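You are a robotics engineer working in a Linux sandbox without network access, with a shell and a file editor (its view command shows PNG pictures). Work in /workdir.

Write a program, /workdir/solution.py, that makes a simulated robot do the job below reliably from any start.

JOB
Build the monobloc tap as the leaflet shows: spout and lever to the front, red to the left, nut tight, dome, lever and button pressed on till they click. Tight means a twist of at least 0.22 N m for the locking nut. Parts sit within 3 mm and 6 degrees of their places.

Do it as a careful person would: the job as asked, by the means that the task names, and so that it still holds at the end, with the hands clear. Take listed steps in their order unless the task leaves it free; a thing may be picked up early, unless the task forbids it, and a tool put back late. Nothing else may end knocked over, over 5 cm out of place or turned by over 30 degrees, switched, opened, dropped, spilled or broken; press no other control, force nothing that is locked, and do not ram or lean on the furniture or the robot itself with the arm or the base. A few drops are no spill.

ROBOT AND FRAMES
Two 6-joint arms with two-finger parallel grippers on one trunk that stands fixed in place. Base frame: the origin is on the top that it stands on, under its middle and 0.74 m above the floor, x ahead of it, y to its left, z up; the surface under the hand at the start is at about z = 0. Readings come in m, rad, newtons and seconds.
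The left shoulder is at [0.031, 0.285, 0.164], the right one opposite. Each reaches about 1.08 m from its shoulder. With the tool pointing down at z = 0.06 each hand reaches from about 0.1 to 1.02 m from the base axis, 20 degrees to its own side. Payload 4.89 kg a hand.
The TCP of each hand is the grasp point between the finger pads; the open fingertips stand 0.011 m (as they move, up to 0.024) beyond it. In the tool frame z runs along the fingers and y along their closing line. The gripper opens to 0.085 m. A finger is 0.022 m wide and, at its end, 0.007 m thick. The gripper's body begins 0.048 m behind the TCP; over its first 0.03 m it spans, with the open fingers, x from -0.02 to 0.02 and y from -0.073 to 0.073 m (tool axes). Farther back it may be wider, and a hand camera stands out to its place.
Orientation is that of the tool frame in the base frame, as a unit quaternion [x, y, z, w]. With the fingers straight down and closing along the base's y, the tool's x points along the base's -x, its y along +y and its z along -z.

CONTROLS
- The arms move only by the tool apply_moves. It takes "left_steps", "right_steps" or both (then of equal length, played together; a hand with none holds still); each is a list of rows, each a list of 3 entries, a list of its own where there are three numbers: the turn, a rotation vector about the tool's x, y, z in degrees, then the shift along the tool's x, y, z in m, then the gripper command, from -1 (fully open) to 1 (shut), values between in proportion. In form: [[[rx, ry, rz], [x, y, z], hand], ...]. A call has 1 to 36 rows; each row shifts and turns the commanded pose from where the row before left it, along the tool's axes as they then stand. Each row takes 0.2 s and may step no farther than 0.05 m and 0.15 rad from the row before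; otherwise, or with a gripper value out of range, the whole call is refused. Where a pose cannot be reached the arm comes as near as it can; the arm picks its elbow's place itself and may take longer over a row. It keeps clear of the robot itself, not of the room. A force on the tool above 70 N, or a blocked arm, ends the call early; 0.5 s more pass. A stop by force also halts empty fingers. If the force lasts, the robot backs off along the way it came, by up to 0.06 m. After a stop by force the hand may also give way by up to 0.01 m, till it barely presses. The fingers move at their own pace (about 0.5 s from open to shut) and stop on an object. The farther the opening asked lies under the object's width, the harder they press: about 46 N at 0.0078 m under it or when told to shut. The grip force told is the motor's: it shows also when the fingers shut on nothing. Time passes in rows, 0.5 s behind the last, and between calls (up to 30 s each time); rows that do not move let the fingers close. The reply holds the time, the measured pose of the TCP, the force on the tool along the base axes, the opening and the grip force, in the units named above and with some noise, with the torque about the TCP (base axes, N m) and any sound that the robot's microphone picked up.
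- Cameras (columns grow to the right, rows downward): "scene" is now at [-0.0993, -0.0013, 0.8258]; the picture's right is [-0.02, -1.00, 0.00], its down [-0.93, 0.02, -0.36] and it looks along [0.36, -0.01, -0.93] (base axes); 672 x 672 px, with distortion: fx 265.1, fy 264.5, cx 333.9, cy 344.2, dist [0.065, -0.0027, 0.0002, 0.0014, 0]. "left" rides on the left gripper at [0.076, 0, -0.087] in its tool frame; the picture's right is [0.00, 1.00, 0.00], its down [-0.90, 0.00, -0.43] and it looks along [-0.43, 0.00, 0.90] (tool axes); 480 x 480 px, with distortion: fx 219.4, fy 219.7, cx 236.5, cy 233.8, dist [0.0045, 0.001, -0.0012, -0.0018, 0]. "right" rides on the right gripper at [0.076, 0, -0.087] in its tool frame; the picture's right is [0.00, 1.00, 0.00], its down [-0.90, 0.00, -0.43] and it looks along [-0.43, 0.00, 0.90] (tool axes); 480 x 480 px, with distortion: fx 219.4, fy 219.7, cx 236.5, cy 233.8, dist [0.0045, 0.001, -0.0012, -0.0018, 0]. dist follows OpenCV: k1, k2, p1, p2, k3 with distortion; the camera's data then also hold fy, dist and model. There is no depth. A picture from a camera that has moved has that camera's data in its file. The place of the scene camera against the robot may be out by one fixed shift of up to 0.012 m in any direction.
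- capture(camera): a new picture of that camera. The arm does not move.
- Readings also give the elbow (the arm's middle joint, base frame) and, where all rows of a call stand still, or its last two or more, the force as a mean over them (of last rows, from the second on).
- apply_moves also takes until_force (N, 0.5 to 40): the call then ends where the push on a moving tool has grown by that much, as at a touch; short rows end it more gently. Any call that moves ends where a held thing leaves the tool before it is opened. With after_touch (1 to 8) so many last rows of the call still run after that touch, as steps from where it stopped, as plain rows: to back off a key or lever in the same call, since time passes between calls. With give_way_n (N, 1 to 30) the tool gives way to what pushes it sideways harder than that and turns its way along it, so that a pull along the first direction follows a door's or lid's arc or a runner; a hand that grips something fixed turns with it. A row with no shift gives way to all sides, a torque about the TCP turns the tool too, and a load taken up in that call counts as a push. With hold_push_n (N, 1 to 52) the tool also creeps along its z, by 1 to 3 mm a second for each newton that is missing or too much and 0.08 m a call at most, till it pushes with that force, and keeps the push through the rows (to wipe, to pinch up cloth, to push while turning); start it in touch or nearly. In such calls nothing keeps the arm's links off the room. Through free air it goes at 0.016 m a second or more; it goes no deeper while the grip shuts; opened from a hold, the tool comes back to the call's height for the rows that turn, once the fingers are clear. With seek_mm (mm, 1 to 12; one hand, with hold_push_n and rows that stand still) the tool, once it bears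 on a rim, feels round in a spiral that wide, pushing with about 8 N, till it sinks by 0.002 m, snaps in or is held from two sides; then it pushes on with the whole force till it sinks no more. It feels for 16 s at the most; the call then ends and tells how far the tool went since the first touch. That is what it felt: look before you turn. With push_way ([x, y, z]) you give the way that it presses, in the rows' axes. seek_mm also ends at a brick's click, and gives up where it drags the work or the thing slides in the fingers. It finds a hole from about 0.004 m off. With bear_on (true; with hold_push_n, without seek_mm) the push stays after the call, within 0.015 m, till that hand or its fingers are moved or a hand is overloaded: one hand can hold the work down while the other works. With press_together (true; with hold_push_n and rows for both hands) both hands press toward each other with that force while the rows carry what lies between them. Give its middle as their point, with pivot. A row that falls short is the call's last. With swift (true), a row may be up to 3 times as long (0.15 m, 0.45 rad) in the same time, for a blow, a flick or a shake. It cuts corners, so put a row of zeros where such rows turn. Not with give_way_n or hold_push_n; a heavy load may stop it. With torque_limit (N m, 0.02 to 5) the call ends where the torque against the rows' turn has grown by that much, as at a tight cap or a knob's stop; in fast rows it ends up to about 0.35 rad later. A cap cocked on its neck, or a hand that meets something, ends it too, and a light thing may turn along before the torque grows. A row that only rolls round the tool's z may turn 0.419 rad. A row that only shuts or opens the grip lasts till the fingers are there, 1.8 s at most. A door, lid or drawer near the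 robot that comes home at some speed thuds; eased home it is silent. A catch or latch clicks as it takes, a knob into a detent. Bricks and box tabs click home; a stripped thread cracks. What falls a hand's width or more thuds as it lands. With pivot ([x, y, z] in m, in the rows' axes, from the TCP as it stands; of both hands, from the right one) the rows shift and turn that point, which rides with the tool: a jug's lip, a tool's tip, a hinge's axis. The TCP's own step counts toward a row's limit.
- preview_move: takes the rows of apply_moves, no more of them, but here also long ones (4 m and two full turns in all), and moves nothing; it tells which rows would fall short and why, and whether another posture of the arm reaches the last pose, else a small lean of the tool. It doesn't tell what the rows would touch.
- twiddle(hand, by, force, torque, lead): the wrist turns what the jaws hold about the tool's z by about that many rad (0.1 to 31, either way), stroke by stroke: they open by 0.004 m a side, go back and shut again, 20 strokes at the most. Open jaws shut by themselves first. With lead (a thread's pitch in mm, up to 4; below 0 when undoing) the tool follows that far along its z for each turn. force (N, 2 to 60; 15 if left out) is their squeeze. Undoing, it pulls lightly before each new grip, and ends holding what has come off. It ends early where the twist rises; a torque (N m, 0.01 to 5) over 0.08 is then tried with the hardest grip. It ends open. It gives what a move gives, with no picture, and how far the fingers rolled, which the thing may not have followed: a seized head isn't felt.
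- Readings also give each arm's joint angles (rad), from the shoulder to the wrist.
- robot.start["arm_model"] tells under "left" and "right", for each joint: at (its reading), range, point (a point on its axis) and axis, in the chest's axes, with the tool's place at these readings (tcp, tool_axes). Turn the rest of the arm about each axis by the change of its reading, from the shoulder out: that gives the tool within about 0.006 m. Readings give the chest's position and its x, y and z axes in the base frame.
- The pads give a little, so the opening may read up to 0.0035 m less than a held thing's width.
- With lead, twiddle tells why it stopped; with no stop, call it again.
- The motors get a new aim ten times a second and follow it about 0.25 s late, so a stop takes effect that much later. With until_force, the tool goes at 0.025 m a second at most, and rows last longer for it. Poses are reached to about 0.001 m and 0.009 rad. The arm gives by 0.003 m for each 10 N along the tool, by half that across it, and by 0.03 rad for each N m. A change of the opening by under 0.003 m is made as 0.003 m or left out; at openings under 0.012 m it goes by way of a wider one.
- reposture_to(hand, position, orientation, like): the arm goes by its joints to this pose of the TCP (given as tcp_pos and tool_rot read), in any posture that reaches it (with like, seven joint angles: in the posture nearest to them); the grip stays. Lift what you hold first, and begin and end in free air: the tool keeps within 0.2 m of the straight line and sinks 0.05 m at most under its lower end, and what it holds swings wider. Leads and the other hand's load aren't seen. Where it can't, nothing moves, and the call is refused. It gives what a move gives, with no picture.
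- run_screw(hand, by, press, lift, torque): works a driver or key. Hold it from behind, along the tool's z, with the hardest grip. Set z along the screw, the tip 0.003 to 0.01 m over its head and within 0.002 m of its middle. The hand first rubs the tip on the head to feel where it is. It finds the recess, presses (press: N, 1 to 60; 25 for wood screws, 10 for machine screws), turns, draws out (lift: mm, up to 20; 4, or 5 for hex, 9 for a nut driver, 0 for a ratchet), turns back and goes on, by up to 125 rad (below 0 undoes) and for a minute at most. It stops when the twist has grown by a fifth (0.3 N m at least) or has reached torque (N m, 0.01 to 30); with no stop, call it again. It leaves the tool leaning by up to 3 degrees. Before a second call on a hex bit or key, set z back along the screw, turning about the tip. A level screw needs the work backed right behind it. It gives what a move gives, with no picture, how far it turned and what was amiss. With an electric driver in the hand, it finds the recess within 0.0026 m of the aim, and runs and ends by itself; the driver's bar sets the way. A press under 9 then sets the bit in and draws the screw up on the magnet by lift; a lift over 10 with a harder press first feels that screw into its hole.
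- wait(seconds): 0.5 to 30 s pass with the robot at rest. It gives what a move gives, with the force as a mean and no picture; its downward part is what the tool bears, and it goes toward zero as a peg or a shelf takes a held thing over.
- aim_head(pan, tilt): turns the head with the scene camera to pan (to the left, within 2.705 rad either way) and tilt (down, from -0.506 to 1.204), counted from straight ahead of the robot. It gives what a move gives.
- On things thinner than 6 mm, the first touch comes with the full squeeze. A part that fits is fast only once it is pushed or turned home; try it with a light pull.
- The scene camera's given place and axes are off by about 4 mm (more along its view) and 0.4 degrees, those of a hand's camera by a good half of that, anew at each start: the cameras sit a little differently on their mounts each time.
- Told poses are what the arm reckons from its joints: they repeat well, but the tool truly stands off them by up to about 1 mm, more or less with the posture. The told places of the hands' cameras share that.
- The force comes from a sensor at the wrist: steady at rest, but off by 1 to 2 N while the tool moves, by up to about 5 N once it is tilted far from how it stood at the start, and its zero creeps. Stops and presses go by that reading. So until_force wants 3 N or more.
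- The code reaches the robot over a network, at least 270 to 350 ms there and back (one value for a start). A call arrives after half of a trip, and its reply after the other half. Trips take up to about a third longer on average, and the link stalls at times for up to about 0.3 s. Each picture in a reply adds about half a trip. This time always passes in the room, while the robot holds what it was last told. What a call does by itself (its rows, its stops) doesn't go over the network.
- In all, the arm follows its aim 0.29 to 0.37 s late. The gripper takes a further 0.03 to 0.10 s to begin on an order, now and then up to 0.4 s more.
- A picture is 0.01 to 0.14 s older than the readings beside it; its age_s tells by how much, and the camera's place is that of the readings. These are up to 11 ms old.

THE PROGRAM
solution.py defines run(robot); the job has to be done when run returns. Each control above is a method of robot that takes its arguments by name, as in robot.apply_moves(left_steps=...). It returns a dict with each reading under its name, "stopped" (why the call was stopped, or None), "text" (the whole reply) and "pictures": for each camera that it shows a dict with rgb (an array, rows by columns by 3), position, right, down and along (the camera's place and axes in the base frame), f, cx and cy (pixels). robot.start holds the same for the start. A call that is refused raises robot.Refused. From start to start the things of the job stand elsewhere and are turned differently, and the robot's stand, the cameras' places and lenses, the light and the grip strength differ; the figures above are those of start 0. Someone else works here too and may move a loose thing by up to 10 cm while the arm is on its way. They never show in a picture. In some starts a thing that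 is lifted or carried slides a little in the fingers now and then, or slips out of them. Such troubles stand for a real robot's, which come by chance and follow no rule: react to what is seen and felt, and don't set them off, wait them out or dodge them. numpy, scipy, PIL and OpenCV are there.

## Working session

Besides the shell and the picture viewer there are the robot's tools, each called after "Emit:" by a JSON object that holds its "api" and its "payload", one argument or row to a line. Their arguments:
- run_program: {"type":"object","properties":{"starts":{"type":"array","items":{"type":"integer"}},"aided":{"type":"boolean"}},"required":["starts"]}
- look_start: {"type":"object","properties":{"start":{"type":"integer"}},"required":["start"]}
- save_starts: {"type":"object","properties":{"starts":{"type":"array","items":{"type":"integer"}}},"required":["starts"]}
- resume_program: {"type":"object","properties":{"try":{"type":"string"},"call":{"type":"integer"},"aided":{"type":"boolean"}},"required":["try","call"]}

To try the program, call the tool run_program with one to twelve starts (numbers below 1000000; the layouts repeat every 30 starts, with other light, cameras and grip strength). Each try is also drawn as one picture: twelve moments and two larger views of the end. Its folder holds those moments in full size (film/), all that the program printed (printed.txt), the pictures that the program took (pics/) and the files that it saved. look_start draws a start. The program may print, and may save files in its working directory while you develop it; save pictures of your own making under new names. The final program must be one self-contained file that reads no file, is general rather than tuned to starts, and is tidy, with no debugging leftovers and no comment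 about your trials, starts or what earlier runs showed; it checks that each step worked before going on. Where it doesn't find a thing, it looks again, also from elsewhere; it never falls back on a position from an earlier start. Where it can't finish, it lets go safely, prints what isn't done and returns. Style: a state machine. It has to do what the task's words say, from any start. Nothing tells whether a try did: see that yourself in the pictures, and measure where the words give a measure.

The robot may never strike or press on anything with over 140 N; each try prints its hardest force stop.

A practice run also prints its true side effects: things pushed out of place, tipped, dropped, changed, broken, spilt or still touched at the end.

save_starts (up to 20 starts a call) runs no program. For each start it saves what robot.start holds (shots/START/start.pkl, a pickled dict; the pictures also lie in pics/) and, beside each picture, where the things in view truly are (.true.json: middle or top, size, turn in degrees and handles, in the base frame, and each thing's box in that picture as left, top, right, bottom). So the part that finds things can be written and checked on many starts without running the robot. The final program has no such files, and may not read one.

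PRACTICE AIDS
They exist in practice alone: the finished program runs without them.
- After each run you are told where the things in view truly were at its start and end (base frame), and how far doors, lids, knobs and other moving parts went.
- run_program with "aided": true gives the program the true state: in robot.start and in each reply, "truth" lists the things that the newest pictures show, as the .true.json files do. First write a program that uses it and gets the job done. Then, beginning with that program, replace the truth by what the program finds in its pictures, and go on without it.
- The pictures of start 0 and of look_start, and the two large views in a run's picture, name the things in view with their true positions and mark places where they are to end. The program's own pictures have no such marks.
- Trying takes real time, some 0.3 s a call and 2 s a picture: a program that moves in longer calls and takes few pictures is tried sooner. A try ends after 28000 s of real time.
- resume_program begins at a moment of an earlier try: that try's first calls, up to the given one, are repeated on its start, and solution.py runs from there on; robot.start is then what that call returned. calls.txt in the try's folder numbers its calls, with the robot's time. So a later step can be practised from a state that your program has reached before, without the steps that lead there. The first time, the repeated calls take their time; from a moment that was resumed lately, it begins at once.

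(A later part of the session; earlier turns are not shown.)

```bash
cd /workdir && cat src/00_head.py src/10_shapes.py src/15_models.py
```

```text
"""Builds the monobloc tap: finds each part with the cameras, fits it on the body and checks it.

Lengths are in metres and angles in radians unless a name or a docstring says otherwise.
A pose is a 4 x 4 matrix in the robot's base frame.
"""
import contextlib
import copy
import itertools
from dataclasses import dataclass, field, replace

import cv2
import numpy as np
from scipy.spatial import cKDTree
from scipy.spatial.transform import Rotation

MM = 0.001
DEG = np.pi / 180
X, Y, UP = np.eye(3)


# ---------------------------------------------------------------- geometry

def unit(v):
    return v / (np.linalg.norm(v, axis=-1, keepdims=True) + 1e-12)


def dot(a, b):
    return np.einsum('...i,...i->...', a, b)


def wrap(angle, period=2 * np.pi):
    return (angle + period / 2) % period - period / 2


def frame(rotation=np.eye(3), origin=np.zeros(3)):
    """Poses from rotations and origins, either of which may be a stack."""
    rotation, origin = np.asarray(rotation, float), np.asarray(origin, float)
    pose = np.zeros(np.broadcast_shapes(rotation.shape[:-2], origin.shape[:-1]) + (4, 4))
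    pose[..., :3, :3], pose[..., :3, 3], pose[..., 3, 3] = rotation, origin, 1
    return pose


def shift(x=0.0, y=0.0, z=0.0):
    return frame(origin=[x, y, z])


def turn(axis, angle):
    return frame(Rotation.from_rotvec(np.multiply.outer(angle, axis)).as_matrix())


def moved(pose, offset):
    """The pose shifted along the base axes."""
    return frame(pose[..., :3, :3], pose[..., :3, 3] + offset)


def carry(pose, points):
    return points @ pose[:3, :3].T + pose[:3, 3]


def inverse(pose):
    return np.linalg.inv(pose)


def rotation_between(a, b):
    """The rotation vector that takes pose a to pose b, along the axes of a."""
    return Rotation.from_matrix(np.swapaxes(a[..., :3, :3], -1, -2) @ b[..., :3, :3]).as_rotvec()


def distance(a, b):
    return np.linalg.norm(a[..., :3, 3] - b[..., :3, 3], axis=-1)


def heading(pose):
    return np.arctan2(pose[..., 1, 0], pose[..., 0, 0])


def tilt(pose):
    return np.arccos(np.clip(pose[..., 2, 2], -1, 1))


def combinations(*choices):
    """One flat array for each list of choices, together running through all their combinations."""
    return [values.ravel() for values in np.meshgrid(*choices, indexing='ij')]


def capsule_gaps(centres, radii, ends, capsule_radii):
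    """For each of N postures, the gap of each of K balls to the nearest of C capsules."""
    start, span = ends[:, None, :, 0], ends[:, None, :, 1] - ends[:, None, :, 0]
    offset = centres[:, :, None] - start
    along = np.clip(dot(offset, span) / (dot(span, span) + 1e-12), 0, 1)
    return (np.linalg.norm(offset - along[..., None] * span, axis=-1) - capsule_radii).min(axis=2) - radii


# ---------------------------------------------------------------- shapes (given in millimetres)

CHROME, WHITE, BRASS, BLUE, RED, WOOD, DARK, MAT, PLAIN = range(9)
ROUND = np.arange(48) * 2 * np.pi / 48


def loop(radius, z, corners=0, angles=ROUND):
    """A level circle, or a regular polygon around it with a flat toward +x."""
    if corners:
        radius = radius / np.cos(wrap(angles, 2 * np.pi / corners))
    return np.column_stack([radius * np.cos(angles), radius * np.sin(angles), z + 0 * angles])


def lathe(*profile):
    """Loops along a profile that runs outward at the bottom, then upward and inward."""
    return np.array([loop(*point) for point in profile])


def box(x, y, z):
    corners = np.array([[x[0], y[0]], [x[1], y[0]], [x[1], y[1]], [x[0], y[1]]], float)
    middle = 0 * corners + corners.mean(axis=0)
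    return np.array([np.column_stack([outline, np.full(4, height)])
                     for outline, height in ((middle, z[0]), (corners, z[0]), (corners, z[1]), (middle, z[1]))])


def disc(radius, centre):
    return lathe((radius, 0), (0, 0))[:, ::2] + centre


def pipe(radius, path):
    """A round pipe along a path in the x-z plane, shut at its far end."""
    path = np.array([[x, 0, z] for x, z in path], float)
    normals = np.cross(unit(np.gradient(path, axis=0)), -Y)
    cos, sin = np.cos(ROUND[::2, None]), np.sin(ROUND[::2, None])
    loops = [centre + radius * (cos * normal + sin * Y) for centre, normal in zip(path, normals)]
    return np.array(loops + [0 * loops[-1] + path[-1]])


def evenly(weights, count):
    """So many indices, each as often as its weight deserves."""
    return np.searchsorted(np.cumsum(weights), (np.arange(count) + 0.5) / count * weights.sum())


def scatter(quads, areas, count):
    """Points spread evenly over quadrilaterals, and the one that each lies on."""
    index = evenly(areas, count)
    u, v = (np.arange(count)[:, None] * [0.754878, 0.56984] % 1).T[:, :, None]
    q = quads[index]
    return (q[:, 0] * (1 - u) + q[:, 1] * u) * (1 - v) + (q[:, 3] * (1 - u) + q[:, 2] * u) * v, index


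def mirrors_mat(colours, normals, rays, up):
    """Where chrome throws the look down to the bench, so that it hardly stands out from it."""
    return (colours == CHROME) & (2 * dot(normals, rays) * (normals @ up) - rays @ up < -0.15)


class Shape:
    """A thing's surface, from lofts: each a stack of loops with the colours of the bands between them."""

    def __init__(self, *lofts, spacing=3 * MM):
        quads, colours, edges = [], [], []
        for loops, colour in lofts:
            loops = loops * MM
            after = np.roll(loops, -1, axis=1)
            index = sum(map(len, quads)) + np.arange(loops[1:, :, 0].size).reshape(len(loops) - 1, -1)
            quads.append(np.stack([loops[:-1], after[:-1], after[1:], loops[1:]], axis=2).reshape(-1, 4, 3))
            colours.append(np.broadcast_to(np.reshape(colour, (len(colour), -1)) if np.ndim(colour) else colour,
                                           index.shape).ravel())
            closed = np.allclose(loops[0], loops[-1])
            edges += [(loops[1:-1], after[1:-1], index[:-1], index[1:]),
                      (loops[:-1], loops[1:], np.roll(index, 1, axis=1), index),
                      (loops[:1], after[:1], index[-1:] if closed else index[:1], index[:1])]
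        self.quads, colours = np.concatenate(quads), np.concatenate(colours)
        spans = np.cross(self.quads[:, 2] - self.quads[:, 0], self.quads[:, 3] - self.quads[:, 1]) / 2
        self.normals, areas = unit(spans / MM ** 2), np.linalg.norm(spans, axis=1)
        self.low, self.high = self.quads.min(axis=(0, 1)), self.quads.max(axis=(0, 1))
        self.middle = (self.low + self.high) / 2
        self.radius = np.linalg.norm(self.quads - self.middle, axis=-1).max()

        start, end = (np.concatenate([edge[k].reshape(-1, 3) for edge in edges]) for k in (0, 1))
        faces = np.column_stack([np.concatenate([edge[k].ravel() for edge in edges]) for k in (2, 3)])
        pieces = np.ceil(np.linalg.norm(end - start, axis=1) / (1.3 * spacing) - 0.05).astype(int)
        edge = np.repeat(np.arange(len(pieces)), pieces)
        share = (np.arange(len(edge)) - np.repeat(np.cumsum(pieces) - pieces, pieces) + 0.5) / pieces[edge]
        self.edge_points = start[edge] + share[:, None] * (end - start)[edge]
        self.edge_steps = (end - start)[edge] / pieces[edge, None]
        a, b = faces[edge].T
        self.edge_normals, self.edge_colours = (self.normals[a], self.normals[b]), (colours[a], colours[b])
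        self.edge_sharp = (dot(*self.edge_normals) < np.cos(28 * DEG)) | (colours[a] != colours[b]) | (a == b)

        inner = scatter(self.quads, areas, int(areas.sum() / spacing ** 2))[0]
        self.skin = np.vstack([inner, self.edge_points[self.edge_sharp]])
        colour_share = np.bincount(colours, areas)[colours] / areas.sum()
        self.spots, index = scatter(self.quads, areas / np.minimum(colour_share, 0.05), 500)
        self.spot_normals, self.spot_colours = self.normals[index], colours[index]

    def hides(self, eye, points):
        """Which points this shape hides from an eye; both are given in the shape's frame."""
        facing = dot(self.normals, eye - self.quads[:, 0]) > 0
        corners, normals, rays = self.quads[facing] - eye, self.normals[facing], points - eye
        walls = np.cross(corners, np.roll(corners, -1, axis=1))
        through = (walls @ rays.T <= 1e-12).all(axis=1)
        return (through & (normals @ rays.T < dot(normals, corners[:, 0])[:, None] - 0.25 * MM)).any(axis=0)

    def outline(self, eye, up):
        """Points, directions and weights (lengths, less where chrome mirrors the mat) of the edges that an eye sees."""
        rays = unit(eye - self.edge_points)
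        facing = [dot(normals, rays) > 0 for normals in self.edge_normals]
        showing = [faces & ~mirrors_mat(colours, normals, rays, up)
                   for faces, colours, normals in zip(facing, self.edge_colours, self.edge_normals)]
        rim = (facing[0] != facing[1]) | (self.edge_sharp & facing[0])
        seen = np.flatnonzero(rim | (showing[0] != showing[1]))
        seen = seen[~self.hides(eye, self.edge_points[seen])]
        rays, steps = rays[seen], self.edge_steps[seen]
        contour = np.cross(self.edge_normals[0][seen] + self.edge_normals[1][seen], rays)
        directions = unit(np.where((rim & ~self.edge_sharp)[seen, None], contour, steps))
        lengths = np.abs(dot(steps, np.cross(rays, np.cross(directions, rays))))
        return self.edge_points[seen], directions, lengths * np.where((showing[0] | showing[1])[seen], 1, 0.3)

    def face(self, eye, up):
        """Points and colours of the surface that an eye sees, and how squarely it sees them."""
        rays = unit(eye - self.spots)
        facing = dot(self.spot_normals, rays)
        telling = (self.spot_colours != PLAIN) & ~mirrors_mat(self.spot_colours, self.spot_normals, rays, up)
        seen = np.flatnonzero((facing > 0.2) & telling)
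        seen = seen[~self.hides(eye, self.spots[seen])]
        return self.spots[seen], self.spot_colours[seen], facing[seen]


def cartridge_shape():
    foot = lathe((0, 0), (17.4, 0), (17.4, 4))
    foot[..., 0] = np.minimum(foot[..., 0], 10)
    body = lathe((17.4, 4), (17.4, 33.5), (11, 33.5), (11, 47.3), (4.5, 47.3, 4), (4.5, 66, 4), (0, 66))
    return Shape((np.vstack([foot, body]), [BLUE] * 5 + [WHITE] * 4), (disc(2.5, (0, 14.2, 33.7)), RED))


def lever_shape():
    hub = lathe((0, 14), (6.2, 14), (6.2, 0), (19.7, 0), (18.7, 25), (4.1, 25), (4.1, 30.5), (0, 30.5))
    handle = box((-90, -14), (-6.8, 6.8), (-5, 0))
    handle[..., 2] += 19.4 - 0.18 * handle[..., 0]
    return Shape((hub, CHROME), (handle, CHROME))


def spout_shape():
    bend = np.linspace(-25, 90, 9) * DEG
    path = [(-24, 24.4), (-60, 40.2), (-100, 57.7), *zip(-151.5 - 15 * np.sin(bend), 65 + 15 * np.cos(bend)), (-166.5, 51)]
    return Shape((lathe((22, 0), (25.4, 0), (25.4, 50), (22, 50), (22, 0)), CHROME), (pipe(10, path), CHROME))


# Each part stands on its origin as it does on the finished tap: the front is -x and the left is +y.
BASE_RING = Shape((lathe((21.7, 0), (28.4, 0), (28.4, 6.3), (26.4, 10), (21.7, 10), (21.7, 0)), CHROME))
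BEARING_RING = Shape((lathe((21.5, 0), (25.5, 0), (25.5, 8), (21.5, 8), (21.5, 0)), WHITE))
SPOUT = spout_shape()
CARTRIDGE = cartridge_shape()
NUT = Shape((lathe((21.5, 0), (23.3, 0), (23.3, 15), (16, 15, 6), (16, 26, 6), (11.4, 26), (11.4, 13.3), (21.5, 13.3),
                   (21.5, 0)), BRASS))
DOME = Shape((lathe((24.7, 0), (26.4, 0), (26.4, 20), (23.6, 30), (21, 35), (18.9, 35), (24.7, 20), (24.7, 0)), CHROME),
             (disc(24.7, (0, 0, 0)), DARK))
LEVER = lever_shape()
BUTTON = Shape((lathe((0, 3.5), (5.6, 3.5), (5.6, 0), (8.7, 0), (8.7, 9), (0, 9)), [np.where(ROUND < np.pi - 0.01, RED, BLUE)]),
               spacing=1.5 * MM)
BLOCK = Shape((box((-55, 55), (-75, 75), (0, 38)), [PLAIN, PLAIN, WHITE]),
              (disc(5.8, (-34, 52, 38.3)), RED), (disc(5.8, (-34, -52, 38.3)), BLUE),
              (lathe((20.9, 38), (20.9, 128.7), (18.9, 130.8), (18.8, 97), (0, 97)), BRASS))
REST = Shape((box((-113, 113), (-36, 36), (0, 8.5)), WOOD), (box((-104, -72), (-17.5, 17.5), (8.5, 60)), WOOD),
             (lathe((18.7, 8.5), (18.7, 22), (0, 22)) + (76.5, 0, 0), WOOD), spacing=5 * MM)
CARTON = Shape((box((-65, 65), (-150, 150), (0, 70)), WOOD), spacing=10 * MM)
LEAFLET = Shape((box((0, 2), (-210, 210), (0, 300)) @ turn(Y, 28 * DEG)[:3, :3].T, WHITE), spacing=10 * MM)

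# Yaws, in degrees, at which only its coloured marks tell a shape from itself.
LOOK_ALIKES = {CARTRIDGE: range(90, 360, 90), BUTTON: range(20, 360, 20)}
# Shapes that look much the same from below: the half turn that shows it, and the lead in merit that proves it.
UNDERSIDES = {BASE_RING: (shift(z=10 * MM) @ turn(X, np.pi), 0.05), LEVER: (shift(z=31 * MM) @ turn(X, np.pi), 0.11),
              BUTTON: (shift(z=9 * MM) @ turn(Y, np.pi), -0.08)}
```

```bash
cd /workdir && cat src/20_arm.py src/30_view.py
```

```text
# ---------------------------------------------------------------- the arms as bodies

FULL_OPENING = 0.085
PAD_HALF_WIDTH = 0.011
HAND_DOWN = frame(np.diag([-1.0, 1.0, -1.0]))
SHOULDER = np.array([0.06, 0.42, 0.164])
JOINT_RANGE = np.array([[-2.9, 2.9], [-1.6, 1.9], [0.15, 2.8], [-1.1, 4.7], [0.25, 2.89], [-2.95, 2.95]])
MAST = np.array([[[[0.028, 0, 0], [-0.228, 0, 0.83]], [[0, 0, 0], [0, 0, 0.02]]]]), np.array([0.01, 0.03])
SELF_MARGIN = 0.03


def tip_reach(opening):
    """How far the fingertips stand beyond the TCP."""
    return np.interp(opening / MM, [0, 18, 35, 50, 57, 70, 85], [24.1, 24.3, 23.3, 21.0, 19.6, 16.2, 11.0]) * MM


def hand_balls(opening):
    """Centres in the tool frame and radii of balls that cover the hand."""
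    tip, half = tip_reach(opening), opening / 2
    finger = [(x, half + 0.0035, tip - back, 0.004)
              for x in (-0.007, 0, 0.007) for back in (0.004, 0.011, 0.018, 0.026, 0.034)]
    finger += [(0, half + 0.012, tip - 0.036, 0.011), (0, half + 0.017, tip - 0.052, 0.015),
               (0, half / 2 + 0.034, -0.055, 0.016), (0, 0.052, -0.082, 0.021), (0, 0.022, -0.068, 0.02)]
    balls = finger + [(x, -y, z, r) for x, y, z, r in finger]
    balls += [(0, 0, -0.068, 0.02), (0, 0, -0.11, 0.04), (0, 0, -0.145, 0.04), (0, 0, -0.18, 0.04),
              (0.08, 0, -0.102, 0.026), (0.05, 0, -0.112, 0.02), (-0.04, 0, -0.105, 0.025)]
    balls = np.array(balls)
    return balls[:, :3], balls[:, 3]


class Posture:
    """Joint angles and link capsules of one arm for a stack of tool poses."""

    RADII = np.array([0.075, 0.06, 0.06, 0.05, 0.055, 0.038, 0.04, 0.04, 0.04])

    def __init__(self, side, poses):
        self.poses = poses = poses.reshape(-1, 4, 4)
        flip = np.array([1, side, 1])
        x, z = poses[:, :3, 0] * flip, poses[:, :3, 2] * flip
        wrist = poses[:, :3, 3] * flip - 0.242 * z
        reach = wrist - SHOULDER
        offset = 0.134 / np.hypot(reach[:, 0], reach[:, 1])
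        swing = np.arctan2(-reach[:, 1], reach[:, 0]) - np.arcsin(np.minimum(offset, 1))
        out = np.column_stack([np.cos(swing), -np.sin(swing), 0 * swing])
        across = np.cross(UP, out)

        def in_plane(angle):
            return np.sin(angle)[:, None] * out + np.cos(angle)[:, None] * UP

        pitch = np.arctan2(-dot(z, out), -z[:, 2])
        link = in_plane(pitch + np.pi / 2)
        ahead, above = dot(reach - 0.1 * link, out), (reach - 0.1 * link)[:, 2]
        fold = np.arccos(np.clip((ahead ** 2 + above ** 2 - 0.425 ** 2 - 0.392 ** 2) / (2 * 0.425 * 0.392), -1, 1))
        lift = np.arctan2(ahead, above) - np.arctan2(0.392 * np.sin(fold), 0.425 + 0.392 * np.cos(fold))
        sideways = np.cross(z, link)
        self.roll = np.arctan2(dot(x, sideways), -dot(x, link))
        self.roll_axes = -link * flip, sideways * flip
        bend = np.arccos(np.clip(-dot(z, across), -1, 1))
        self.joints = np.column_stack([swing, lift, fold, lift + fold - pitch, bend, self.roll])
        self.reachable = (offset < 0.9) & np.all(
            (self.joints > JOINT_RANGE[:, 0]) & (self.joints < JOINT_RANGE[:, 1]), axis=1)

        shoulder = SHOULDER + 0 * out
        elbow = shoulder + 0.425 * in_plane(lift)
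        fore = elbow + 0.392 * in_plane(lift + fold)
        self.links = np.array([
            (shoulder - 0.164 * UP, shoulder - 0.12 * UP), (shoulder - 0.1 * UP, shoulder + 0.02 * UP),
            (shoulder - 0.038 * across, shoulder - 0.158 * across), (shoulder - 0.138 * across, elbow - 0.138 * across),
            (elbow - 0.027 * across, elbow - 0.147 * across), (elbow - 0.007 * across, fore - 0.007 * across),
            (fore + 0.013 * across, fore - 0.127 * across), (wrist - 0.11 * link, wrist + 0.01 * link),
            (wrist - 0.02 * z, wrist + 0.06 * z)]).transpose(2, 0, 1, 3) * flip

    def link_balls(self, first, last):
        """Balls strung along some of the links."""
        ends = self.links[:, first:last + 1]
        share = np.linspace(0, 1, 6)[:, None]
        centres = ends[:, :, None, 0] * (1 - share) + ends[:, :, None, 1] * share
        return centres.reshape(len(ends), -1, 3), np.repeat(self.RADII[first:last + 1], len(share))

    def place(self, points):
        """Points of the tool frame, in the base frame for each posture."""
        return np.einsum('nij,kj->nki', self.poses[:, :3, :3], points) + self.poses[:, None, :3, 3]


def glide(side, start, goal, stride, arc=False):
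    """Tool poses from start to goal, one for each row, with the wrist rolling evenly inside its range."""
    rolls = Posture(side, np.array([start, goal])).roll
    foot = complex(SHOULDER[0], side * SHOULDER[1])

    def at(share):
        share = share[:, None]
        origin = start[:3, 3] * (1 - share) + goal[:3, 3] * share
        if arc:
            a, b = complex(*start[:2, 3]) - foot, complex(*goal[:2, 3]) - foot
            spot = foot + a * (b / a) ** share[:, 0]
            origin[:, 0], origin[:, 1] = spot.real, spot.imag
        z = unit(start[:3, 2] * (1 - share) + goal[:3, 2] * share)
        roll = rolls[0] * (1 - share) + rolls[1] * share
        zero, quarter = Posture(side, frame(np.stack([z, z, z], axis=-1), origin)).roll_axes
        x = zero * np.cos(roll) + quarter * np.sin(roll)
        return frame(np.stack([x, np.cross(z, x), z], axis=-1), origin)

    fine = np.linspace(0, 1, 61)
    poses = at(fine)
    rows = np.maximum(distance(poses[:-1], poses[1:]) / stride,
                      np.linalg.norm(rotation_between(poses[:-1], poses[1:]), axis=1) / 0.13)
    rows = np.concatenate([[0], np.cumsum(rows + 1e-9)])
    return at(np.interp(np.linspace(0, rows[-1], int(np.ceil(rows[-1])) + 1)[1:], rows, fine))


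# ---------------------------------------------------------------- pictures

CAMERA = frame(np.array([[0, -0.9034, -0.4287], [1, 0, 0], [0, -0.4287, 0.9034]]), [0.076, 0, -0.087])
MAT_COLOUR = np.array([88.0, 106.0, 78.0])


@dataclass(eq=False)
class Thing:
    """A shape at a pose. It is level if it stands flat on a known floor; merit tells how well it was seen."""
    shape: Shape
    pose: np.ndarray
    level: bool = True
    merit: float = 0.0

    @property
    def middle(self):
        return carry(self.pose, self.shape.middle)

    @property
    def skin(self):
        return carry(self.pose, self.shape.skin)

    def hides(self, eye, points):
        rays = unit(points - eye)
        near = np.linalg.norm(np.cross(rays, self.middle - eye), axis=1) < self.shape.radius
        if near.any():
            local = inverse(self.pose)
            near[near] = self.shape.hides(carry(local, eye), carry(local, points[near]))
        return near


def sample(image, pixels, interpolation=cv2.INTER_LINEAR):
    """The values of an image at a stack of (column, row) places; zero outside it."""
    count = pixels.size // 2
    grid = np.zeros((count // 256 + 1, 256, 2), np.float32)
    grid.reshape(-1, 2)[:count] = pixels.reshape(-1, 2)
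    values = cv2.remap(image, grid, None, interpolation).reshape(grid.size // 2, -1)
    return values[:count].reshape(pixels.shape[:-1] + image.shape[2:])


class View:
    """One picture, with the pose of its camera (x right, y down, z along the view)."""

    def __init__(self, picture, mount=np.eye(4), opening=None):
        axes = Rotation.from_matrix(np.column_stack([picture[k] for k in ('right', 'down', 'along')]))
        self.told = frame(axes.as_matrix(), picture['position'])
        self.pose = self.told @ mount
        self.focus = np.array([picture['f'], picture.get('fy', picture['f'])])
        self.centre = np.array([picture['cx'], picture['cy']])
        self.lens = np.array(picture.get('dist', np.zeros(5)), float)
        self.rgb = cv2.GaussianBlur(np.asarray(picture['rgb'], np.float32), (0, 0), 0.5)
        self.clear = np.pad(np.ones(np.subtract(self.rgb.shape[:2], 6), np.float32), 3)
        if opening is not None:
            self.blank_fingers(opening)
        red, green, blue = np.moveaxis(self.rgb, -1, 0)
        mat = (green > 1.03 * red) & (green > 1.12 * blue) & (green > 40) & (self.clear > 0)
        self.mat_colour = np.median(self.rgb[mat], axis=0) if mat.sum() > 2000 else MAT_COLOUR
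        self.rgb = self.rgb * (MAT_COLOUR / self.mat_colour).astype(np.float32)
        self.slopes = [cv2.Scharr(self.rgb, -1, *axis, scale=1 / 32) for axis in ((1, 0), (0, 1))]

    @property
    def eye(self):
        return self.pose[:3, 3]

    @property
    def tool(self):
        return self.told @ inverse(CAMERA)

    def pixels(self, points):
        """Where points of the base frame show."""
        local = (points - self.eye) @ self.pose[:3, :3]
        x, y = np.clip(np.moveaxis(local[..., :2] / np.maximum(local[..., 2:], 1e-3), -1, 0), -2.5, 2.5)
        k1, k2, p1, p2, k3 = self.lens
        r2 = x * x + y * y
        gain = 1 + r2 * (k1 + r2 * (k2 + r2 * k3))
        return np.stack([x * gain + 2 * p1 * x * y + p2 * (r2 + 2 * x * x),
                         y * gain + 2 * p2 * x * y + p1 * (r2 + 2 * y * y)], axis=-1) * self.focus + self.centre

    def blank_fingers(self, opening):
        """Marks the part of a hand camera's picture that the gripper covers."""
        tip, half = tip_reach(opening) / MM, opening / MM / 2
        for side in (-1, 1):
            for corners in (box((-11, 11), (half, half + 8), (tip - 38, tip)),
                            box((-14, 14), (half + 3, half + 24), (tip - 60, tip - 36)),
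                            box((-19, 19), (half / 2 + 8, half + 32), (-80, tip - 52)),
                            box((-20, 20), (0, 90), (-80, -50))):
                self.blank(carry(self.tool, corners.reshape(-1, 3) * [MM, side * MM, MM]))
        self.clear = cv2.erode(self.clear, np.ones((5, 5), np.uint8))

    def blank(self, points):
        """Leaves out what lies behind the hull of some points."""
        ahead = points[(points - self.eye) @ self.pose[:3, 2] > 0.01]
        if len(ahead) > 2:
            cv2.fillConvexPoly(self.clear, cv2.convexHull(self.pixels(ahead).round().astype(np.int32)), 0)

    def without(self, things):
        """The same picture with some things left out."""
        view = copy.copy(self)
        view.clear = self.clear.copy()
        for thing in things:
            view.blank(thing.skin)
        return view

    def across(self, points, directions):
        """Pixels of edge points, and the picture's directions square to the edges."""
        pixels = self.pixels(points)
        along = unit((self.pixels(points + directions * 0.1 * MM) - pixels) / MM)
        return pixels, along[..., ::-1] * [1, -1]

    def edginess(self, pixels, normals, interpolation=cv2.INTER_LINEAR):
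        """The contrast of the picture's edges that run square to the given normals."""
        dx, dy = (sample(slope, pixels, interpolation) for slope in self.slopes)
        nx, ny = normals[..., :1].astype(np.float32), normals[..., 1:].astype(np.float32)
        square, along = dx * nx + dy * ny, dx * ny - dy * nx
        return np.maximum(np.sqrt(dot(square, square)) - np.sqrt(dot(along, along)), 0)

    def outline(self, thing, others=()):
        """The edges of a thing that this picture shows: points and directions in the thing's frame, and lengths."""
        points, directions, lengths = thing.shape.outline(carry(inverse(thing.pose), self.eye), thing.pose[2, :3])
        seen = self.shows(carry(thing.pose, points), others)
        return points[seen], directions[seen], lengths[seen]

    def shows(self, points, others=()):
        """Which points are in the picture and hidden by none of some things."""
        seen = sample(self.clear, self.pixels(points)) > 0.99
        for other in others:
            seen[seen] = ~other.hides(self.eye, points[seen])
        return seen


def firmness(contrast):
    """Contrast on a scale from 0 (grain) to 1 (a plain edge)."""
    return contrast ** 2 / (contrast ** 2 + 7.0 ** 2)


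class EdgeMatch:
    """The edges of a picture that lie near a thing's outline."""

    def __init__(self, view, thing, others, reach):
        self.view = view
        self.slack = np.hypot(0.8, 0.45 * MM * view.focus[0] / np.linalg.norm(thing.middle - view.eye))
        self.points, directions, self.lengths = view.outline(thing, others)
        if not len(self.points):
            return
        self.pixels, self.normals = view.across(carry(thing.pose, self.points), directions @ thing.pose[:3, :3].T)
        steps = np.arange(-reach - 0.5, reach + 0.6, 0.5)
        places = self.pixels[:, None] + steps[:, None] * self.normals[:, None]
        contrast = view.edginess(places, self.normals[:, None], cv2.INTER_CUBIC) * sample(view.clear, places)
        before, peak, after = contrast[:, :-2], contrast[:, 1:-1], contrast[:, 2:]
        self.strengths = np.where((peak > before) & (peak >= after), firmness(peak), 0)
        self.offsets = steps[1:-1] + np.clip(0.25 * (after - before) / np.maximum(2 * peak - before - after, 1e-6), -1, 1)

    def travel(self, pose):
        """How far the outline moves across itself, in pixels, if the thing takes another pose."""
        return dot(self.view.pixels(carry(pose, self.points)) - self.pixels, self.normals)

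    def pull(self, travel, spread):
        """For each point, how much it is drawn to the edges near it, and how far."""
        misses = self.offsets - travel[:, None]
        weights = self.strengths * np.exp(-0.5 * (misses / spread) ** 2)
        total = weights.sum(axis=1)
        return total / (total + 0.25), dot(weights, misses) / (total + 1e-9)

    def agreement(self):
        return (self.strengths * np.exp(-0.5 * (self.offsets / self.slack) ** 2)).max(axis=1)


def twist(values):
    """A small motion from a shift and a rotation vector."""
    return frame(Rotation.from_rotvec(values[3:]).as_matrix(), values[:3])


def fit(thing, views, leeway, others=(), reach=4.0, axes=np.eye(3), mount_leeway=None):
    """Draws a thing's outline onto the edges of some pictures and returns it there.

    leeway tells how far off its pose may be, as shifts along and turns about the given axes. With mount_leeway
    the camera's seat on the hand is fitted too, and the views are corrected by it.
    """
    scales = np.concatenate([leeway, np.zeros(6) if mount_leeway is None else mount_leeway])
    free = np.flatnonzero(scales)
    pivot, cameras = frame(axes, thing.middle), [view.pose for view in views]

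    def placed(values):
        full = np.zeros(12)
        full[free] = values * scales[free]
        for view, camera in zip(views, cameras):
            view.pose = camera @ twist(full[6:])
        return pivot @ twist(full[:6]) @ inverse(pivot) @ thing.pose

    values = np.zeros(len(free))
    for spreads in (reach * np.array([0.6, 0.5, 0.4, 0.3]), (1.2, 1.0, 0.9, 0.8), (0.8, 0.7, 0.6, 0.6)):
        current = Thing(thing.shape, placed(values))
        matches = [EdgeMatch(view, current, others, max(2.5 * spreads[0], 2.0)) for view in views]
        matches = [match for match in matches if len(match.points)]
        if not matches:
            break
        slopes = []
        for nudge in 0.01 * np.eye(len(free)):
            pose = placed(values + nudge)
            slopes.append([match.travel(pose) / 0.01 for match in matches])
        slopes, change = [np.column_stack(columns) for columns in zip(*slopes)], 0 * values
        for spread in np.repeat(spreads, 2):
            normal, drive = np.eye(len(free)), -(values + change)
            for match, slope in zip(matches, slopes):
                weights, misses = match.pull(slope @ change, spread)
                weights = weights * match.lengths / (6 * MM) / spread ** 2
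                normal, drive = normal + slope.T * weights @ slope, drive + slope.T @ (weights * misses)
            change = change + np.linalg.solve(normal, drive)
        values = values + change
    return replace(thing, pose=placed(values))


def edge_score(thing, views, others=()):
    """The share of a thing's outline that lies on edges of the pictures."""
    matches = [match for match in (EdgeMatch(view, thing, others, 2.5) for view in views) if len(match.points)]
    return sum(match.agreement() @ match.lengths for match in matches) / (sum(m.lengths.sum() for m in matches) + 0.01)
```

```bash
cd /workdir && cat src/35_search.py src/40_parts.py
```

```text
# ---------------------------------------------------------------- finding things

FOUND, SURE = 0.26, 0.4


def ramp(value, zero, one):
    return np.clip((value - zero) / (one - zero), 0, 1)


def colour_likeness(rgb):
    """How well pixels that are balanced on the mat agree with each colour, along a new first axis."""
    red, green, blue = np.moveaxis(np.log(np.maximum(rgb, 0) + 8), -1, 0)
    warm, cool, light = red - green, blue - green, (red + green + blue) / 3 - np.log(98)
    likeness = {
        MAT: ramp(np.hypot(warm + 0.165, cool + 0.275), 0.11, 0.06) * ramp(light, -0.7, -0.45) * ramp(light, 0.5, 0.35),
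        WHITE: ramp(np.hypot(warm + 0.055, cool + 0.11), 0.15, 0.07) * ramp(light, -0.6, -0.2),
        WOOD: ramp(np.hypot(warm - 0.14, cool + 0.36), 0.19, 0.11),
        DARK: ramp(light, -0.25, -0.5),
        BRASS: ramp(cool, -0.38, -0.5) * ramp(warm, -0.14, -0.06) * ramp(warm, 0.55, 0.4),
        BLUE: ramp(cool, 0.08, 0.22) * ramp(cool - warm, 0.15, 0.4),
        RED: ramp(warm, 0.1, 0.35) * ramp(warm + cool, -0.05, 0.15),
        CHROME: ramp(warm + cool, -0.4, -0.3) * ramp(np.abs(cool + 0.08), 0.38, 0.26) * ramp(warm, 0.3, 0.18)}
    return np.array([likeness[colour] for colour in sorted(likeness)])


def colour_score(thing, views, others=()):
    """How well the pictures show a thing's colours where they belong; each colour counts alike."""
    hits, counts = np.zeros(MAT), np.zeros(MAT)
    for view in views:
        points, colours, weights = thing.shape.face(carry(inverse(thing.pose), view.eye), thing.pose[2, :3])
        places = carry(thing.pose, points)
        weights = weights * view.shows(places, others)
        likeness = colour_likeness(sample(view.rgb, view.pixels(places)))[colours, np.arange(len(colours))]
        hits, counts = hits + np.bincount(colours, weights * likeness, MAT), counts + np.bincount(colours, weights, MAT)
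    trust = np.minimum(counts, 4)
    return (trust @ (hits / (counts + 1e-9)) + 0.25) / (trust.sum() + 0.5)


def score(thing, views, others=()):
    """From 0 to 1, how well the pictures bear out that a thing is where it is said to be."""
    return edge_score(thing, views, others) * (0.25 + 0.75 * colour_score(thing, views, others))


def share_in_view(thing, view, others=()):
    return view.shows(carry(thing.pose, thing.shape.spots[::10]), others).mean()


class Overhead:
    """A picture redrawn as if its camera looked straight down, as maps of colours and of edges by their direction."""

    FOCUS, HALF, DIRECTIONS = 250, 360, 8

    def __init__(self, view):
        self.eye = view.eye
        steps = (np.arange(2 * self.HALF) - self.HALF) / self.FOCUS
        pixels = view.pixels(self.eye + np.stack(np.broadcast_arrays(steps, steps[:, None], -1), axis=-1))
        rgb, clear = sample(view.rgb, pixels), sample(view.clear, pixels) > 0.99
        dx, dy = (cv2.Scharr(rgb, -1, *axis, scale=1 / 32) for axis in ((1, 0), (0, 1)))
        lopsided, skew = dot(dx, dx) - dot(dy, dy), 2 * dot(dx, dy)
        contrast = np.sqrt(np.hypot(lopsided, skew))
        strength = firmness(contrast * np.minimum(1, 2.5 * contrast / (cv2.dilate(contrast, np.ones((3, 3))) + 1) - 1.3).clip(0))
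        direction = np.arctan2(skew, lopsided) / 2
        edges = [strength * ramp(np.abs(wrap(direction - k * np.pi / self.DIRECTIONS, np.pi)), 32 * DEG, 15 * DEG)
                 for k in range(self.DIRECTIONS)]
        self.seeds = [(np.argwhere((edge > 0.4) & clear)[:, ::-1] - self.HALF) / self.FOCUS for edge in edges]
        self.maps = np.array([np.where(clear, cv2.dilate(layer.astype(np.float32), np.ones((2, 2))), 0.2)
                              for layer in (*edges, *colour_likeness(rgb))], np.float32)

    def read(self, layers, points, places):
        """The maps' values at some points of a pattern, for each of the places that it is shifted to."""
        gain = self.FOCUS / (self.eye[2] - points[:, 2])
        column, row = (np.clip((places[:, k, None] + points[:, k] - self.eye[k]) * gain + self.HALF + 1,
                               0, 2 * self.HALF - 1).astype(int) for k in (0, 1))
        return self.maps[layers, row, column]

    def proposals(self, shape, stance, yaws):
        """(merit, pose) for where a shape's look from above turns up, in one stance turned by each yaw."""
        above = carry(inverse(stance), carry(stance, shape.middle) + 1.5 * UP)
        rim, directions, lengths = shape.outline(above, stance[2, :3])
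        rim, directions = (part[evenly(lengths, 48)] for part in (rim, directions))
        spots, colours, _ = shape.face(above, stance[2, :3])
        spots, colours = (part[evenly(1 / np.bincount(colours)[colours] ** 0.5, 24 * bool(len(colours)))]
                          for part in (spots, colours))
        found = []
        for pose in turn(UP, yaws) @ stance:
            edge, along = carry(pose, rim), directions @ pose[:3, :3].T
            if edge[:, 2].max() > self.eye[2] - 0.03:
                break
            layers = np.rint(np.arctan2(along[:, 0], -along[:, 1]) / np.pi * self.DIRECTIONS).astype(int) % self.DIRECTIONS
            places = np.vstack([self.eye[:2] + self.seeds[layers[k]] * (self.eye[2] - edge[k, 2]) - edge[k, :2]
                                for k in (2, 15, 28, 41)])
            places = places[on_bench(places + carry(pose, shape.middle)[:2])]
            merit = self.read(layers[::4], edge[::4], places).mean(axis=1)
            places = places[np.argsort(-merit)[:400 if len(yaws) > 1 else 4000]]
            paint = self.read(colours + self.DIRECTIONS, carry(pose, spots), places)
            merit = self.read(layers, edge, places).mean(axis=1) * (0.25 + 0.75 * (paint.sum(axis=1) + 1) / (len(spots) + 1))
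            for _ in range(3 if len(yaws) > 1 else 8):
                if len(merit) and merit.max() > 0.2:
                    best = merit.argmax()
                    found.append((merit[best], moved(pose, [*places[best], 0])))
                    merit[np.abs(places - places[best]).max(axis=1) < 0.012] = 0
        return found


@dataclass
class Stance:
    """A way for a shape to lie: its pose over the origin, and the span of yaws to try for it, in degrees.

    If it is propped, the shape can lie so only on or against another thing.
    """
    pose: np.ndarray
    yaws: float
    level: bool
    propped: bool


def lying(shape, roll=0, pitch=0, spin=0, floor=0.0, yaws=360, level=True, propped=False):
    """The stance of a shape that is spun and tipped by some degrees and set down on a floor."""
    pose = turn(X, roll * DEG) @ turn(Y, pitch * DEG) @ turn(UP, spin * DEG)
    pose = moved(pose, UP * (floor - carry(pose, shape.skin)[:, 2].min()))
    return Stance(pose, yaws, level and roll % 180 == pitch % 180 == 0, propped or floor > 0)


ON_FLOOR = np.array([5 * MM, 5 * MM, 0.2 * MM, 0.1 * DEG, 0.1 * DEG, 8 * DEG])
ANYHOW = np.array([5 * MM, 5 * MM, 2 * MM, 5 * DEG, 5 * DEG, 8 * DEG])


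def refit(thing, views, others=(), reach=4.0):
    """A thing fitted anew to some pictures, with the merit that they give it."""
    thing = fit(thing, views, ON_FLOOR if thing.level else ANYHOW, others, reach)
    return replace(thing, merit=score(thing, views, others))


def likeliest(shape, poses, views, others=()):
    """The shape at that one of some poses which the pictures bear out best."""
    things = [Thing(shape, pose) for pose in poses]
    return max((replace(thing, merit=score(thing, views, others)) for thing in things), key=lambda thing: thing.merit)


def turned_best(thing, views, others=()):
    """A thing as it is, or turned about its axis if its coloured marks speak for that."""
    yaws = np.array(LOOK_ALIKES.get(thing.shape, ())) * DEG
    rival = likeliest(thing.shape, thing.pose @ turn(UP, yaws), views, others) if len(yaws) else thing
    return refit(replace(thing, pose=rival.pose), views, others) if rival.merit > thing.merit + 0.02 else thing


def right_side_up(thing, views, others=()):
    """A thing as it is, or turned over if the pictures speak for that."""
    if thing.shape not in UNDERSIDES or thing.merit < FOUND or abs(thing.pose[2, 2]) < 0.8 or not views:
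        return thing
    half_turn, lead = UNDERSIDES[thing.shape]
    rival = refit(Thing(thing.shape, thing.pose @ half_turn, thing.level and thing.shape is not LEVER), views, others)
    return rival if rival.merit > score(thing, views, others) + lead * np.sign(thing.pose[2, 2]) else thing


def on_bench(places):
    return (places[:, 0] > -0.05) & (places[:, 0] < 0.8) & (np.abs(places[:, 1]) < 0.75)


def search(shape, stances, views, overheads, others=(), tries=8, share=0.55):
    """The likeliest places of a shape in some pictures, the best first."""
    proposals = []
    for stance, overhead in itertools.product(stances, overheads):
        span = np.ptp(carry(stance.pose, shape.spots)[:, :2], axis=0).max()
        count = min(int(span * stance.yaws * DEG / (7 * MM)) + 1, 120)
        yaws = (np.arange(count) / count - 0.5) * stance.yaws * DEG
        proposals += [(*proposal, stance) for proposal in overhead.proposals(shape, stance.pose, yaws)]
    tried, found = [], []
    for _, pose, stance in sorted(proposals, key=lambda proposal: -proposal[0]):
        thing = Thing(shape, pose, stance.level)
        rivals = [other for other, kind in tried if kind is stance and np.linalg.norm(other.middle - thing.middle) < 0.012]
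        if len(rivals) > 3 or any(np.linalg.norm(rotation_between(other.pose, pose)) < 14 * DEG for other in rivals):
            continue
        useful = [view for view in views if share_in_view(thing, view, others) > share]
        if useful:
            tried.append((thing, stance))
            found.append(turned_best(refit(thing, useful, others, reach=3.0), useful, others))
        if len(tried) >= tries:
            break
    return sorted(found, key=lambda thing: -thing.merit)


IN_FINGERS = np.array([3 * MM, 0.4 * MM, 3 * MM, 0.7 * DEG, 5 * DEG, 1.5 * DEG])


def search_in_hand(held, view, pads):
    """Where a held thing may have slid to, the likeliest first: along the pads, and about their closing line.

    pads is a pose between them, with the tool's axes.
    """
    ray = unit(held.middle - view.eye)
    across, along = combinations(np.arange(-24, 24.1, 1) * MM, np.arange(-12, 12.1, 3) * MM)
    offsets = np.outer(across, np.cross(pads[:3, 1], ray)) + np.outer(along, ray)
    proposals = []
    for angle in np.arange(-120, 121, 4) * DEG:
        pose = pads @ turn(Y, angle) @ inverse(pads) @ held.pose
        points, directions, lengths = view.outline(Thing(held.shape, pose))
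        if lengths.sum() > 0.02:
            some = evenly(lengths, 70)
            pixels, normals = view.across(carry(pose, points[some]) + offsets[:, None], directions[some] @ pose[:3, :3].T)
            clear = sample(view.clear, pixels)
            merits = (firmness(view.edginess(pixels, normals)) * clear).sum(axis=1) / (clear.sum(axis=1) + 10)
            proposals.append((merits.max(), moved(pose, offsets[merits.argmax()])))
    found = [fit(Thing(held.shape, pose), [view], IN_FINGERS, reach=3, axes=pads[:3, :3])
             for _, pose in sorted(proposals, key=lambda proposal: -proposal[0])[:10]]
    return sorted((replace(thing, merit=score(thing, [view])) for thing in found), key=lambda thing: -thing.merit)


# ---------------------------------------------------------------- the parts and how they are held

EVERY_WAY = tuple(range(0, 360, 15))
BLOCK_TOP = 38 * MM
BODY_TOP = 131 * MM
REST_TOP = 8.5 * MM
HALF_WIDTH = 0.585
TO_THE_WALL = 0.37


@dataclass
class Hold:
    """A stretch of a part for the pads to close on, in millimetres and degrees in the part's frame.

    The fingertips may reach by depth beyond its middle, and the pads may close at any of the turns about its axis.
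    """
    middle: tuple
    width: float
    depth: float
    turns: tuple = EVERY_WAY
    axis_pitch: float = 0

    @property
    def opening(self):
        return min(self.width * MM + 14 * MM, FULL_OPENING)

    def tip_height(self, poses):
        """The height of the fingertips' lowest corner at some tool poses."""
        x, y, z = np.moveaxis(poses[..., 2, :3], -1, 0)
        return (poses[..., 2, 3] + z * tip_reach(self.width * MM)
                - np.abs(x) * PAD_HALF_WIDTH - np.abs(y) * (self.opening / 2 + 4 * MM))

    def grasps(self, leans=(0,), sideways=(0,), depths=(np.inf,)):
        """Tool poses in the part's frame, and how far each is from the best grip."""
        depths = np.unique(np.minimum(depths, self.depth))
        turns, leans, sideways, depths = combinations(self.turns, leans, sideways, depths)
        offsets = np.column_stack([sideways * MM, 0 * depths, depths * MM - tip_reach(self.width * MM)])
        place = frame(origin=np.array(self.middle) * MM) @ turn(Y, self.axis_pitch * DEG)
        poses = place @ turn(UP, turns * DEG) @ turn(Y, leans * DEG) @ HAND_DOWN @ frame(origin=offsets)
        return poses, np.abs(sideways) / 15 + 0.5 * (1 - depths / self.depth)


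@dataclass(eq=False)
class Part:
    """A part of the tap. Heights are those of its origin over the bench.

    It goes down the tap without force as far as snug and ends at seat. It is fitted by the first of its holds.
    The fingertips, at press_opening, feel and press a face that lies crown over its origin. It is set down
    in the last of its stances, and may fall into any of its odd stances.
    """
    name: str
    shape: Shape
    snug: float
    seat: float
    holds: list
    stances: list
    odd_stances: list = field(default_factory=list)
    keyed: bool = False
    screws: bool = False
    clicks: bool = False
    crown: float = None
    press_opening: float = 0.0

    @property
    def slides_on(self):
        """Whether it is let go at snug to drop the rest of the way."""
        return self.snug > self.seat + 0.02

    @property
    def rests(self):
        """Tilts from which it rights itself when it is let go."""
        steady = np.arctan2(self.shape.high[1], self.shape.middle[2]) - 20 * DEG
        return np.linspace(0, steady, int(steady / (15 * DEG)) + 1)

    def tap_stances(self, top):
        """How it may come to lie on the tap, which is built up to a height."""
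        yaws = self.stances[0].yaws
        return [lying(self.shape, floor=self.seat if self.slides_on else self.snug, yaws=yaws, level=False),
                lying(self.shape, floor=top, yaws=yaws, level=False), lying(self.shape, pitch=20, floor=top - 0.012)]


def standing(shape, yaws):
    return [lying(shape, yaws=yaws)]


def tumbled(shape, yaws, pitches, leanings=()):
    """The stances of a round part that has fallen: on a fixture, tipped over, or leaning on something."""
    return [lying(shape, floor=BLOCK_TOP, yaws=yaws), lying(shape, floor=REST_TOP, yaws=yaws),
            *(lying(shape, pitch=pitch, yaws=360 if pitch % 180 else yaws) for pitch in pitches),
            *(lying(shape, pitch=pitch, propped=True) for pitch in leanings)]


def bearing_ring(name, snug, seat):
    return Part(name, BEARING_RING, snug, seat, [Hold((0, 0, 6), 50.8, 5)],
                standing(BEARING_RING, 0), tumbled(BEARING_RING, 0, [90], [15, 45, 70]))


PARTS = [
    Part('base ring', BASE_RING, 0.080, 0.038, [Hold((0, 0, 6), 56.8, 5), Hold((0, 0, 4), 56.8, 5)],
         standing(BASE_RING, 0), tumbled(BASE_RING, 0, [90, 180], [15, 45, 70])),
    bearing_ring('lower bearing ring', 0.077, 0.048),
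    Part('spout', SPOUT, 0.056, 0.056,
         [Hold((-55, 0, 38), 20.8, 13, (0, 180)), *(Hold((-x, 0, 14 + 0.437 * x), 20.8, 10, axis_pitch=-66) for x in (60, 85, 110))],
         [lying(SPOUT, floor=REST_TOP, level=False), lying(SPOUT, pitch=-19)],
         [lying(SPOUT, roll=side * 90, spin=side * 6) for side in (1, -1)], keyed=True),
    bearing_ring('upper bearing ring', 0.106, 0.106),
    Part('cartridge', CARTRIDGE, 0.0998, 0.0998, [Hold((0, 0, 58), 8.8, 8, (0, 90, 180, 270)), Hold((0, 0, 24), 34.8, 10)],
         standing(CARTRIDGE, 360), tumbled(CARTRIDGE, 360, [90]), keyed=True, crown=0.066),
    Part('locking nut', NUT, 0.1255, 0.121, [Hold((0, 0, 21), 31.5, 5, tuple(range(30, 360, 60))), Hold((0, 0, 9), 46.6, 8)],
         standing(NUT, 60), tumbled(NUT, 60, [90, 124, 180], [20]), screws=True, crown=0.026, press_opening=0.018),
    Part('dome', DOME, 0.116, 0.1145, [Hold((0, 0, 15), 52.7, 7)],
         standing(DOME, 0), tumbled(DOME, 0, [90, 180], [20]), clicks=True, crown=0.035, press_opening=0.033),
    Part('lever', LEVER, 0.1515, 0.150, [Hold((0, 0, 15), 39.5, 7, (0, 180)), Hold((0, 0, 15), 39.5, 7), Hold((0, 0, 5), 39.5, 5)],
         standing(LEVER, 360),
         [lying(LEVER, pitch=-24), lying(LEVER, pitch=176), *(lying(LEVER, roll=side * 90, spin=side * 8) for side in (1, -1))],
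         keyed=True, clicks=True, crown=0.025, press_opening=0.016),
    Part('button', BUTTON, 0.177, 0.1755, [Hold((0, 0, 6.5), 18, 5), Hold((0, 0, 2), 18, 2)],
         standing(BUTTON, 360), tumbled(BUTTON, 360, [90, 180]), keyed=True, clicks=True, crown=0.009),
]

SWIVEL_HOLD = Hold((-125, 0, 69), 20.8, 9, (0, 180))


class Bench:
    """What is known to stand and lie on the bench."""

    def __init__(self):
        self.fixtures, self.built, self.loose, self.ruled_out = [], [], [], []

    def __iter__(self):
        return iter(self.fixtures + self.built + self.loose)

    def besides(self, thing):
        return [other for other in self if other is not thing]

    @property
    def spout(self):
        """The spout, once it is on the tap."""
        return next((thing for thing in self.built if thing.shape is SPOUT), None)

    @property
    def printed(self):
        """The things that bear pictures of parts."""
        return [thing for thing in self.fixtures if thing.shape in (LEAFLET, CARTON)]

    @property
    def wall(self):
        """How far ahead the bench ends at the wall."""
        return self.fixtures[0].pose[0, 3] + TO_THE_WALL if self.fixtures else np.inf

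    @property
    def tap_top(self):
        return max([BODY_TOP] + [thing.skin[:, 2].max() for thing in self.built if thing.shape is not SPOUT])

    def on_axis(self, thing, within):
        """Whether a thing's origin lies within some distance of the tap's axis."""
        return np.linalg.norm((thing.pose - self.fixtures[0].pose)[:2, 3]) < within

    def find_fixtures(self, views):
        """Looks for the things that stay where they are; False if the first, the block with the tap's body, is missing."""
        overheads = [Overhead(view) for view in views]
        self.fixtures = []
        for shape, yaws, share in ((BLOCK, 60, 0.55), (LEAFLET, 50, 0.1), (CARTON, 50, 0.1), (REST, 360, 0.55)):
            found = search(shape, standing(shape, yaws), views, overheads, self.fixtures, 12, share)
            self.fixtures += [thing for thing in found[:1] if thing.merit > 0.25]
            if not self.fixtures:
                return False
        return True

    def plausible(self, thing):
        """Whether a thing lies on this bench, inside no fixture, and not just where the fingers have found nothing."""
        points = carry(thing.pose, thing.shape.spots[::5])
        points = points + 2 * MM * (UP + unit(thing.middle - points))
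        return (abs(thing.middle[1] - self.fixtures[0].middle[1]) < HALF_WIDTH and thing.middle[0] < self.wall
                and all(other.hides(thing.middle + 3 * UP, points).mean() < 0.2 for other in self.fixtures)
                and not any(other.shape is thing.shape and np.linalg.norm(other.middle - thing.middle) < 4 * MM
                            and other.pose[:3, 2] @ thing.pose[:3, 2] > 0.98 for other in self.ruled_out))

    def hunt(self, part, views, known):
        """Candidates for a part that has fallen among some known things and may lie in any way."""
        solid = self.fixtures + self.built
        views = [view.without(self.printed + known) for view in views]
        props, found = cKDTree(np.vstack([thing.skin for thing in solid + known])), []
        overheads = [Overhead(view) for view in views]
        for stance in part.tap_stances(self.tap_top):
            things = search(part.shape, [stance], views, overheads, solid, tries=4, share=0.3)
            found += [thing for thing in things if self.on_axis(thing, 0.02)]
        views = [view.without(self.built) for view in views]
        overheads = [Overhead(view) for view in views]
        for stance in part.stances + part.odd_stances:
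            things = search(part.shape, [stance], views, overheads, solid, tries=5, share=0.45)
            found += [thing for thing in things if not stance.propped or props.query(thing.skin)[0].min() < 4 * MM]
        return found

    def scan(self, views, parts, fallen=None):
        """Brings the places of some loose parts up to date; one of them may have fallen."""
        def showing(thing, others):
            return [view for view in views
                    if np.linalg.norm(thing.middle - view.eye) < 0.4 and share_in_view(thing, view, others) > 0.55]

        tracked, solid = [], self.fixtures + self.built
        for thing in self.loose:
            others = self.besides(thing)
            useful = showing(thing, others)
            tracked.append(turned_best(refit(thing, useful, others), useful, others) if useful else thing)

        wanted, fresh, overheads = [part.shape for part in parts], [], []
        for part in {part.shape: part for part in parts}.values():
            if sum(thing.shape is part.shape and thing.merit > SURE for thing in tracked) < wanted.count(part.shape):
                overheads = overheads or [Overhead(view.without(self.printed)) for view in views]
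                fresh += search(part.shape, part.stances, views, overheads, solid)
        if fallen:
            known = [thing for thing in tracked if thing.shape is not fallen.shape and thing.merit > FOUND]
            tracked, fresh = ([right_side_up(thing, showing(thing, solid), solid) if thing.shape is fallen.shape else thing
                               for thing in things] for things in (tracked, fresh + self.hunt(fallen, views, known)))

        def rank(thing):
            followed = thing in tracked and not (fallen and thing.shape is fallen.shape)
            return thing.merit + thing.shape.radius + 0.1 * followed + 0.05 * thing.level + 0.03 * (tilt(thing.pose) < 0.1)

        self.loose, free = [], [view.without([]) for view in views]
        for thing in sorted((thing for thing in tracked + fresh if thing.merit > FOUND), key=rank, reverse=True):
            shares = [(share_in_view(thing, whole), share_in_view(thing, rest)) for whole, rest in zip(views, free)]
            taken = any(whole > 0.3 for whole, _ in shares) and all(rest < 0.6 * whole or whole <= 0.3 for whole, rest in shares)
            near = any(np.linalg.norm(thing.middle - other.middle) < 0.015 for other in self.loose)
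            if thing.shape in wanted and not taken and not near and self.plausible(thing):
                wanted.remove(thing.shape)
                self.loose.append(thing)
                free = [view.without([thing]) for view in free]
```

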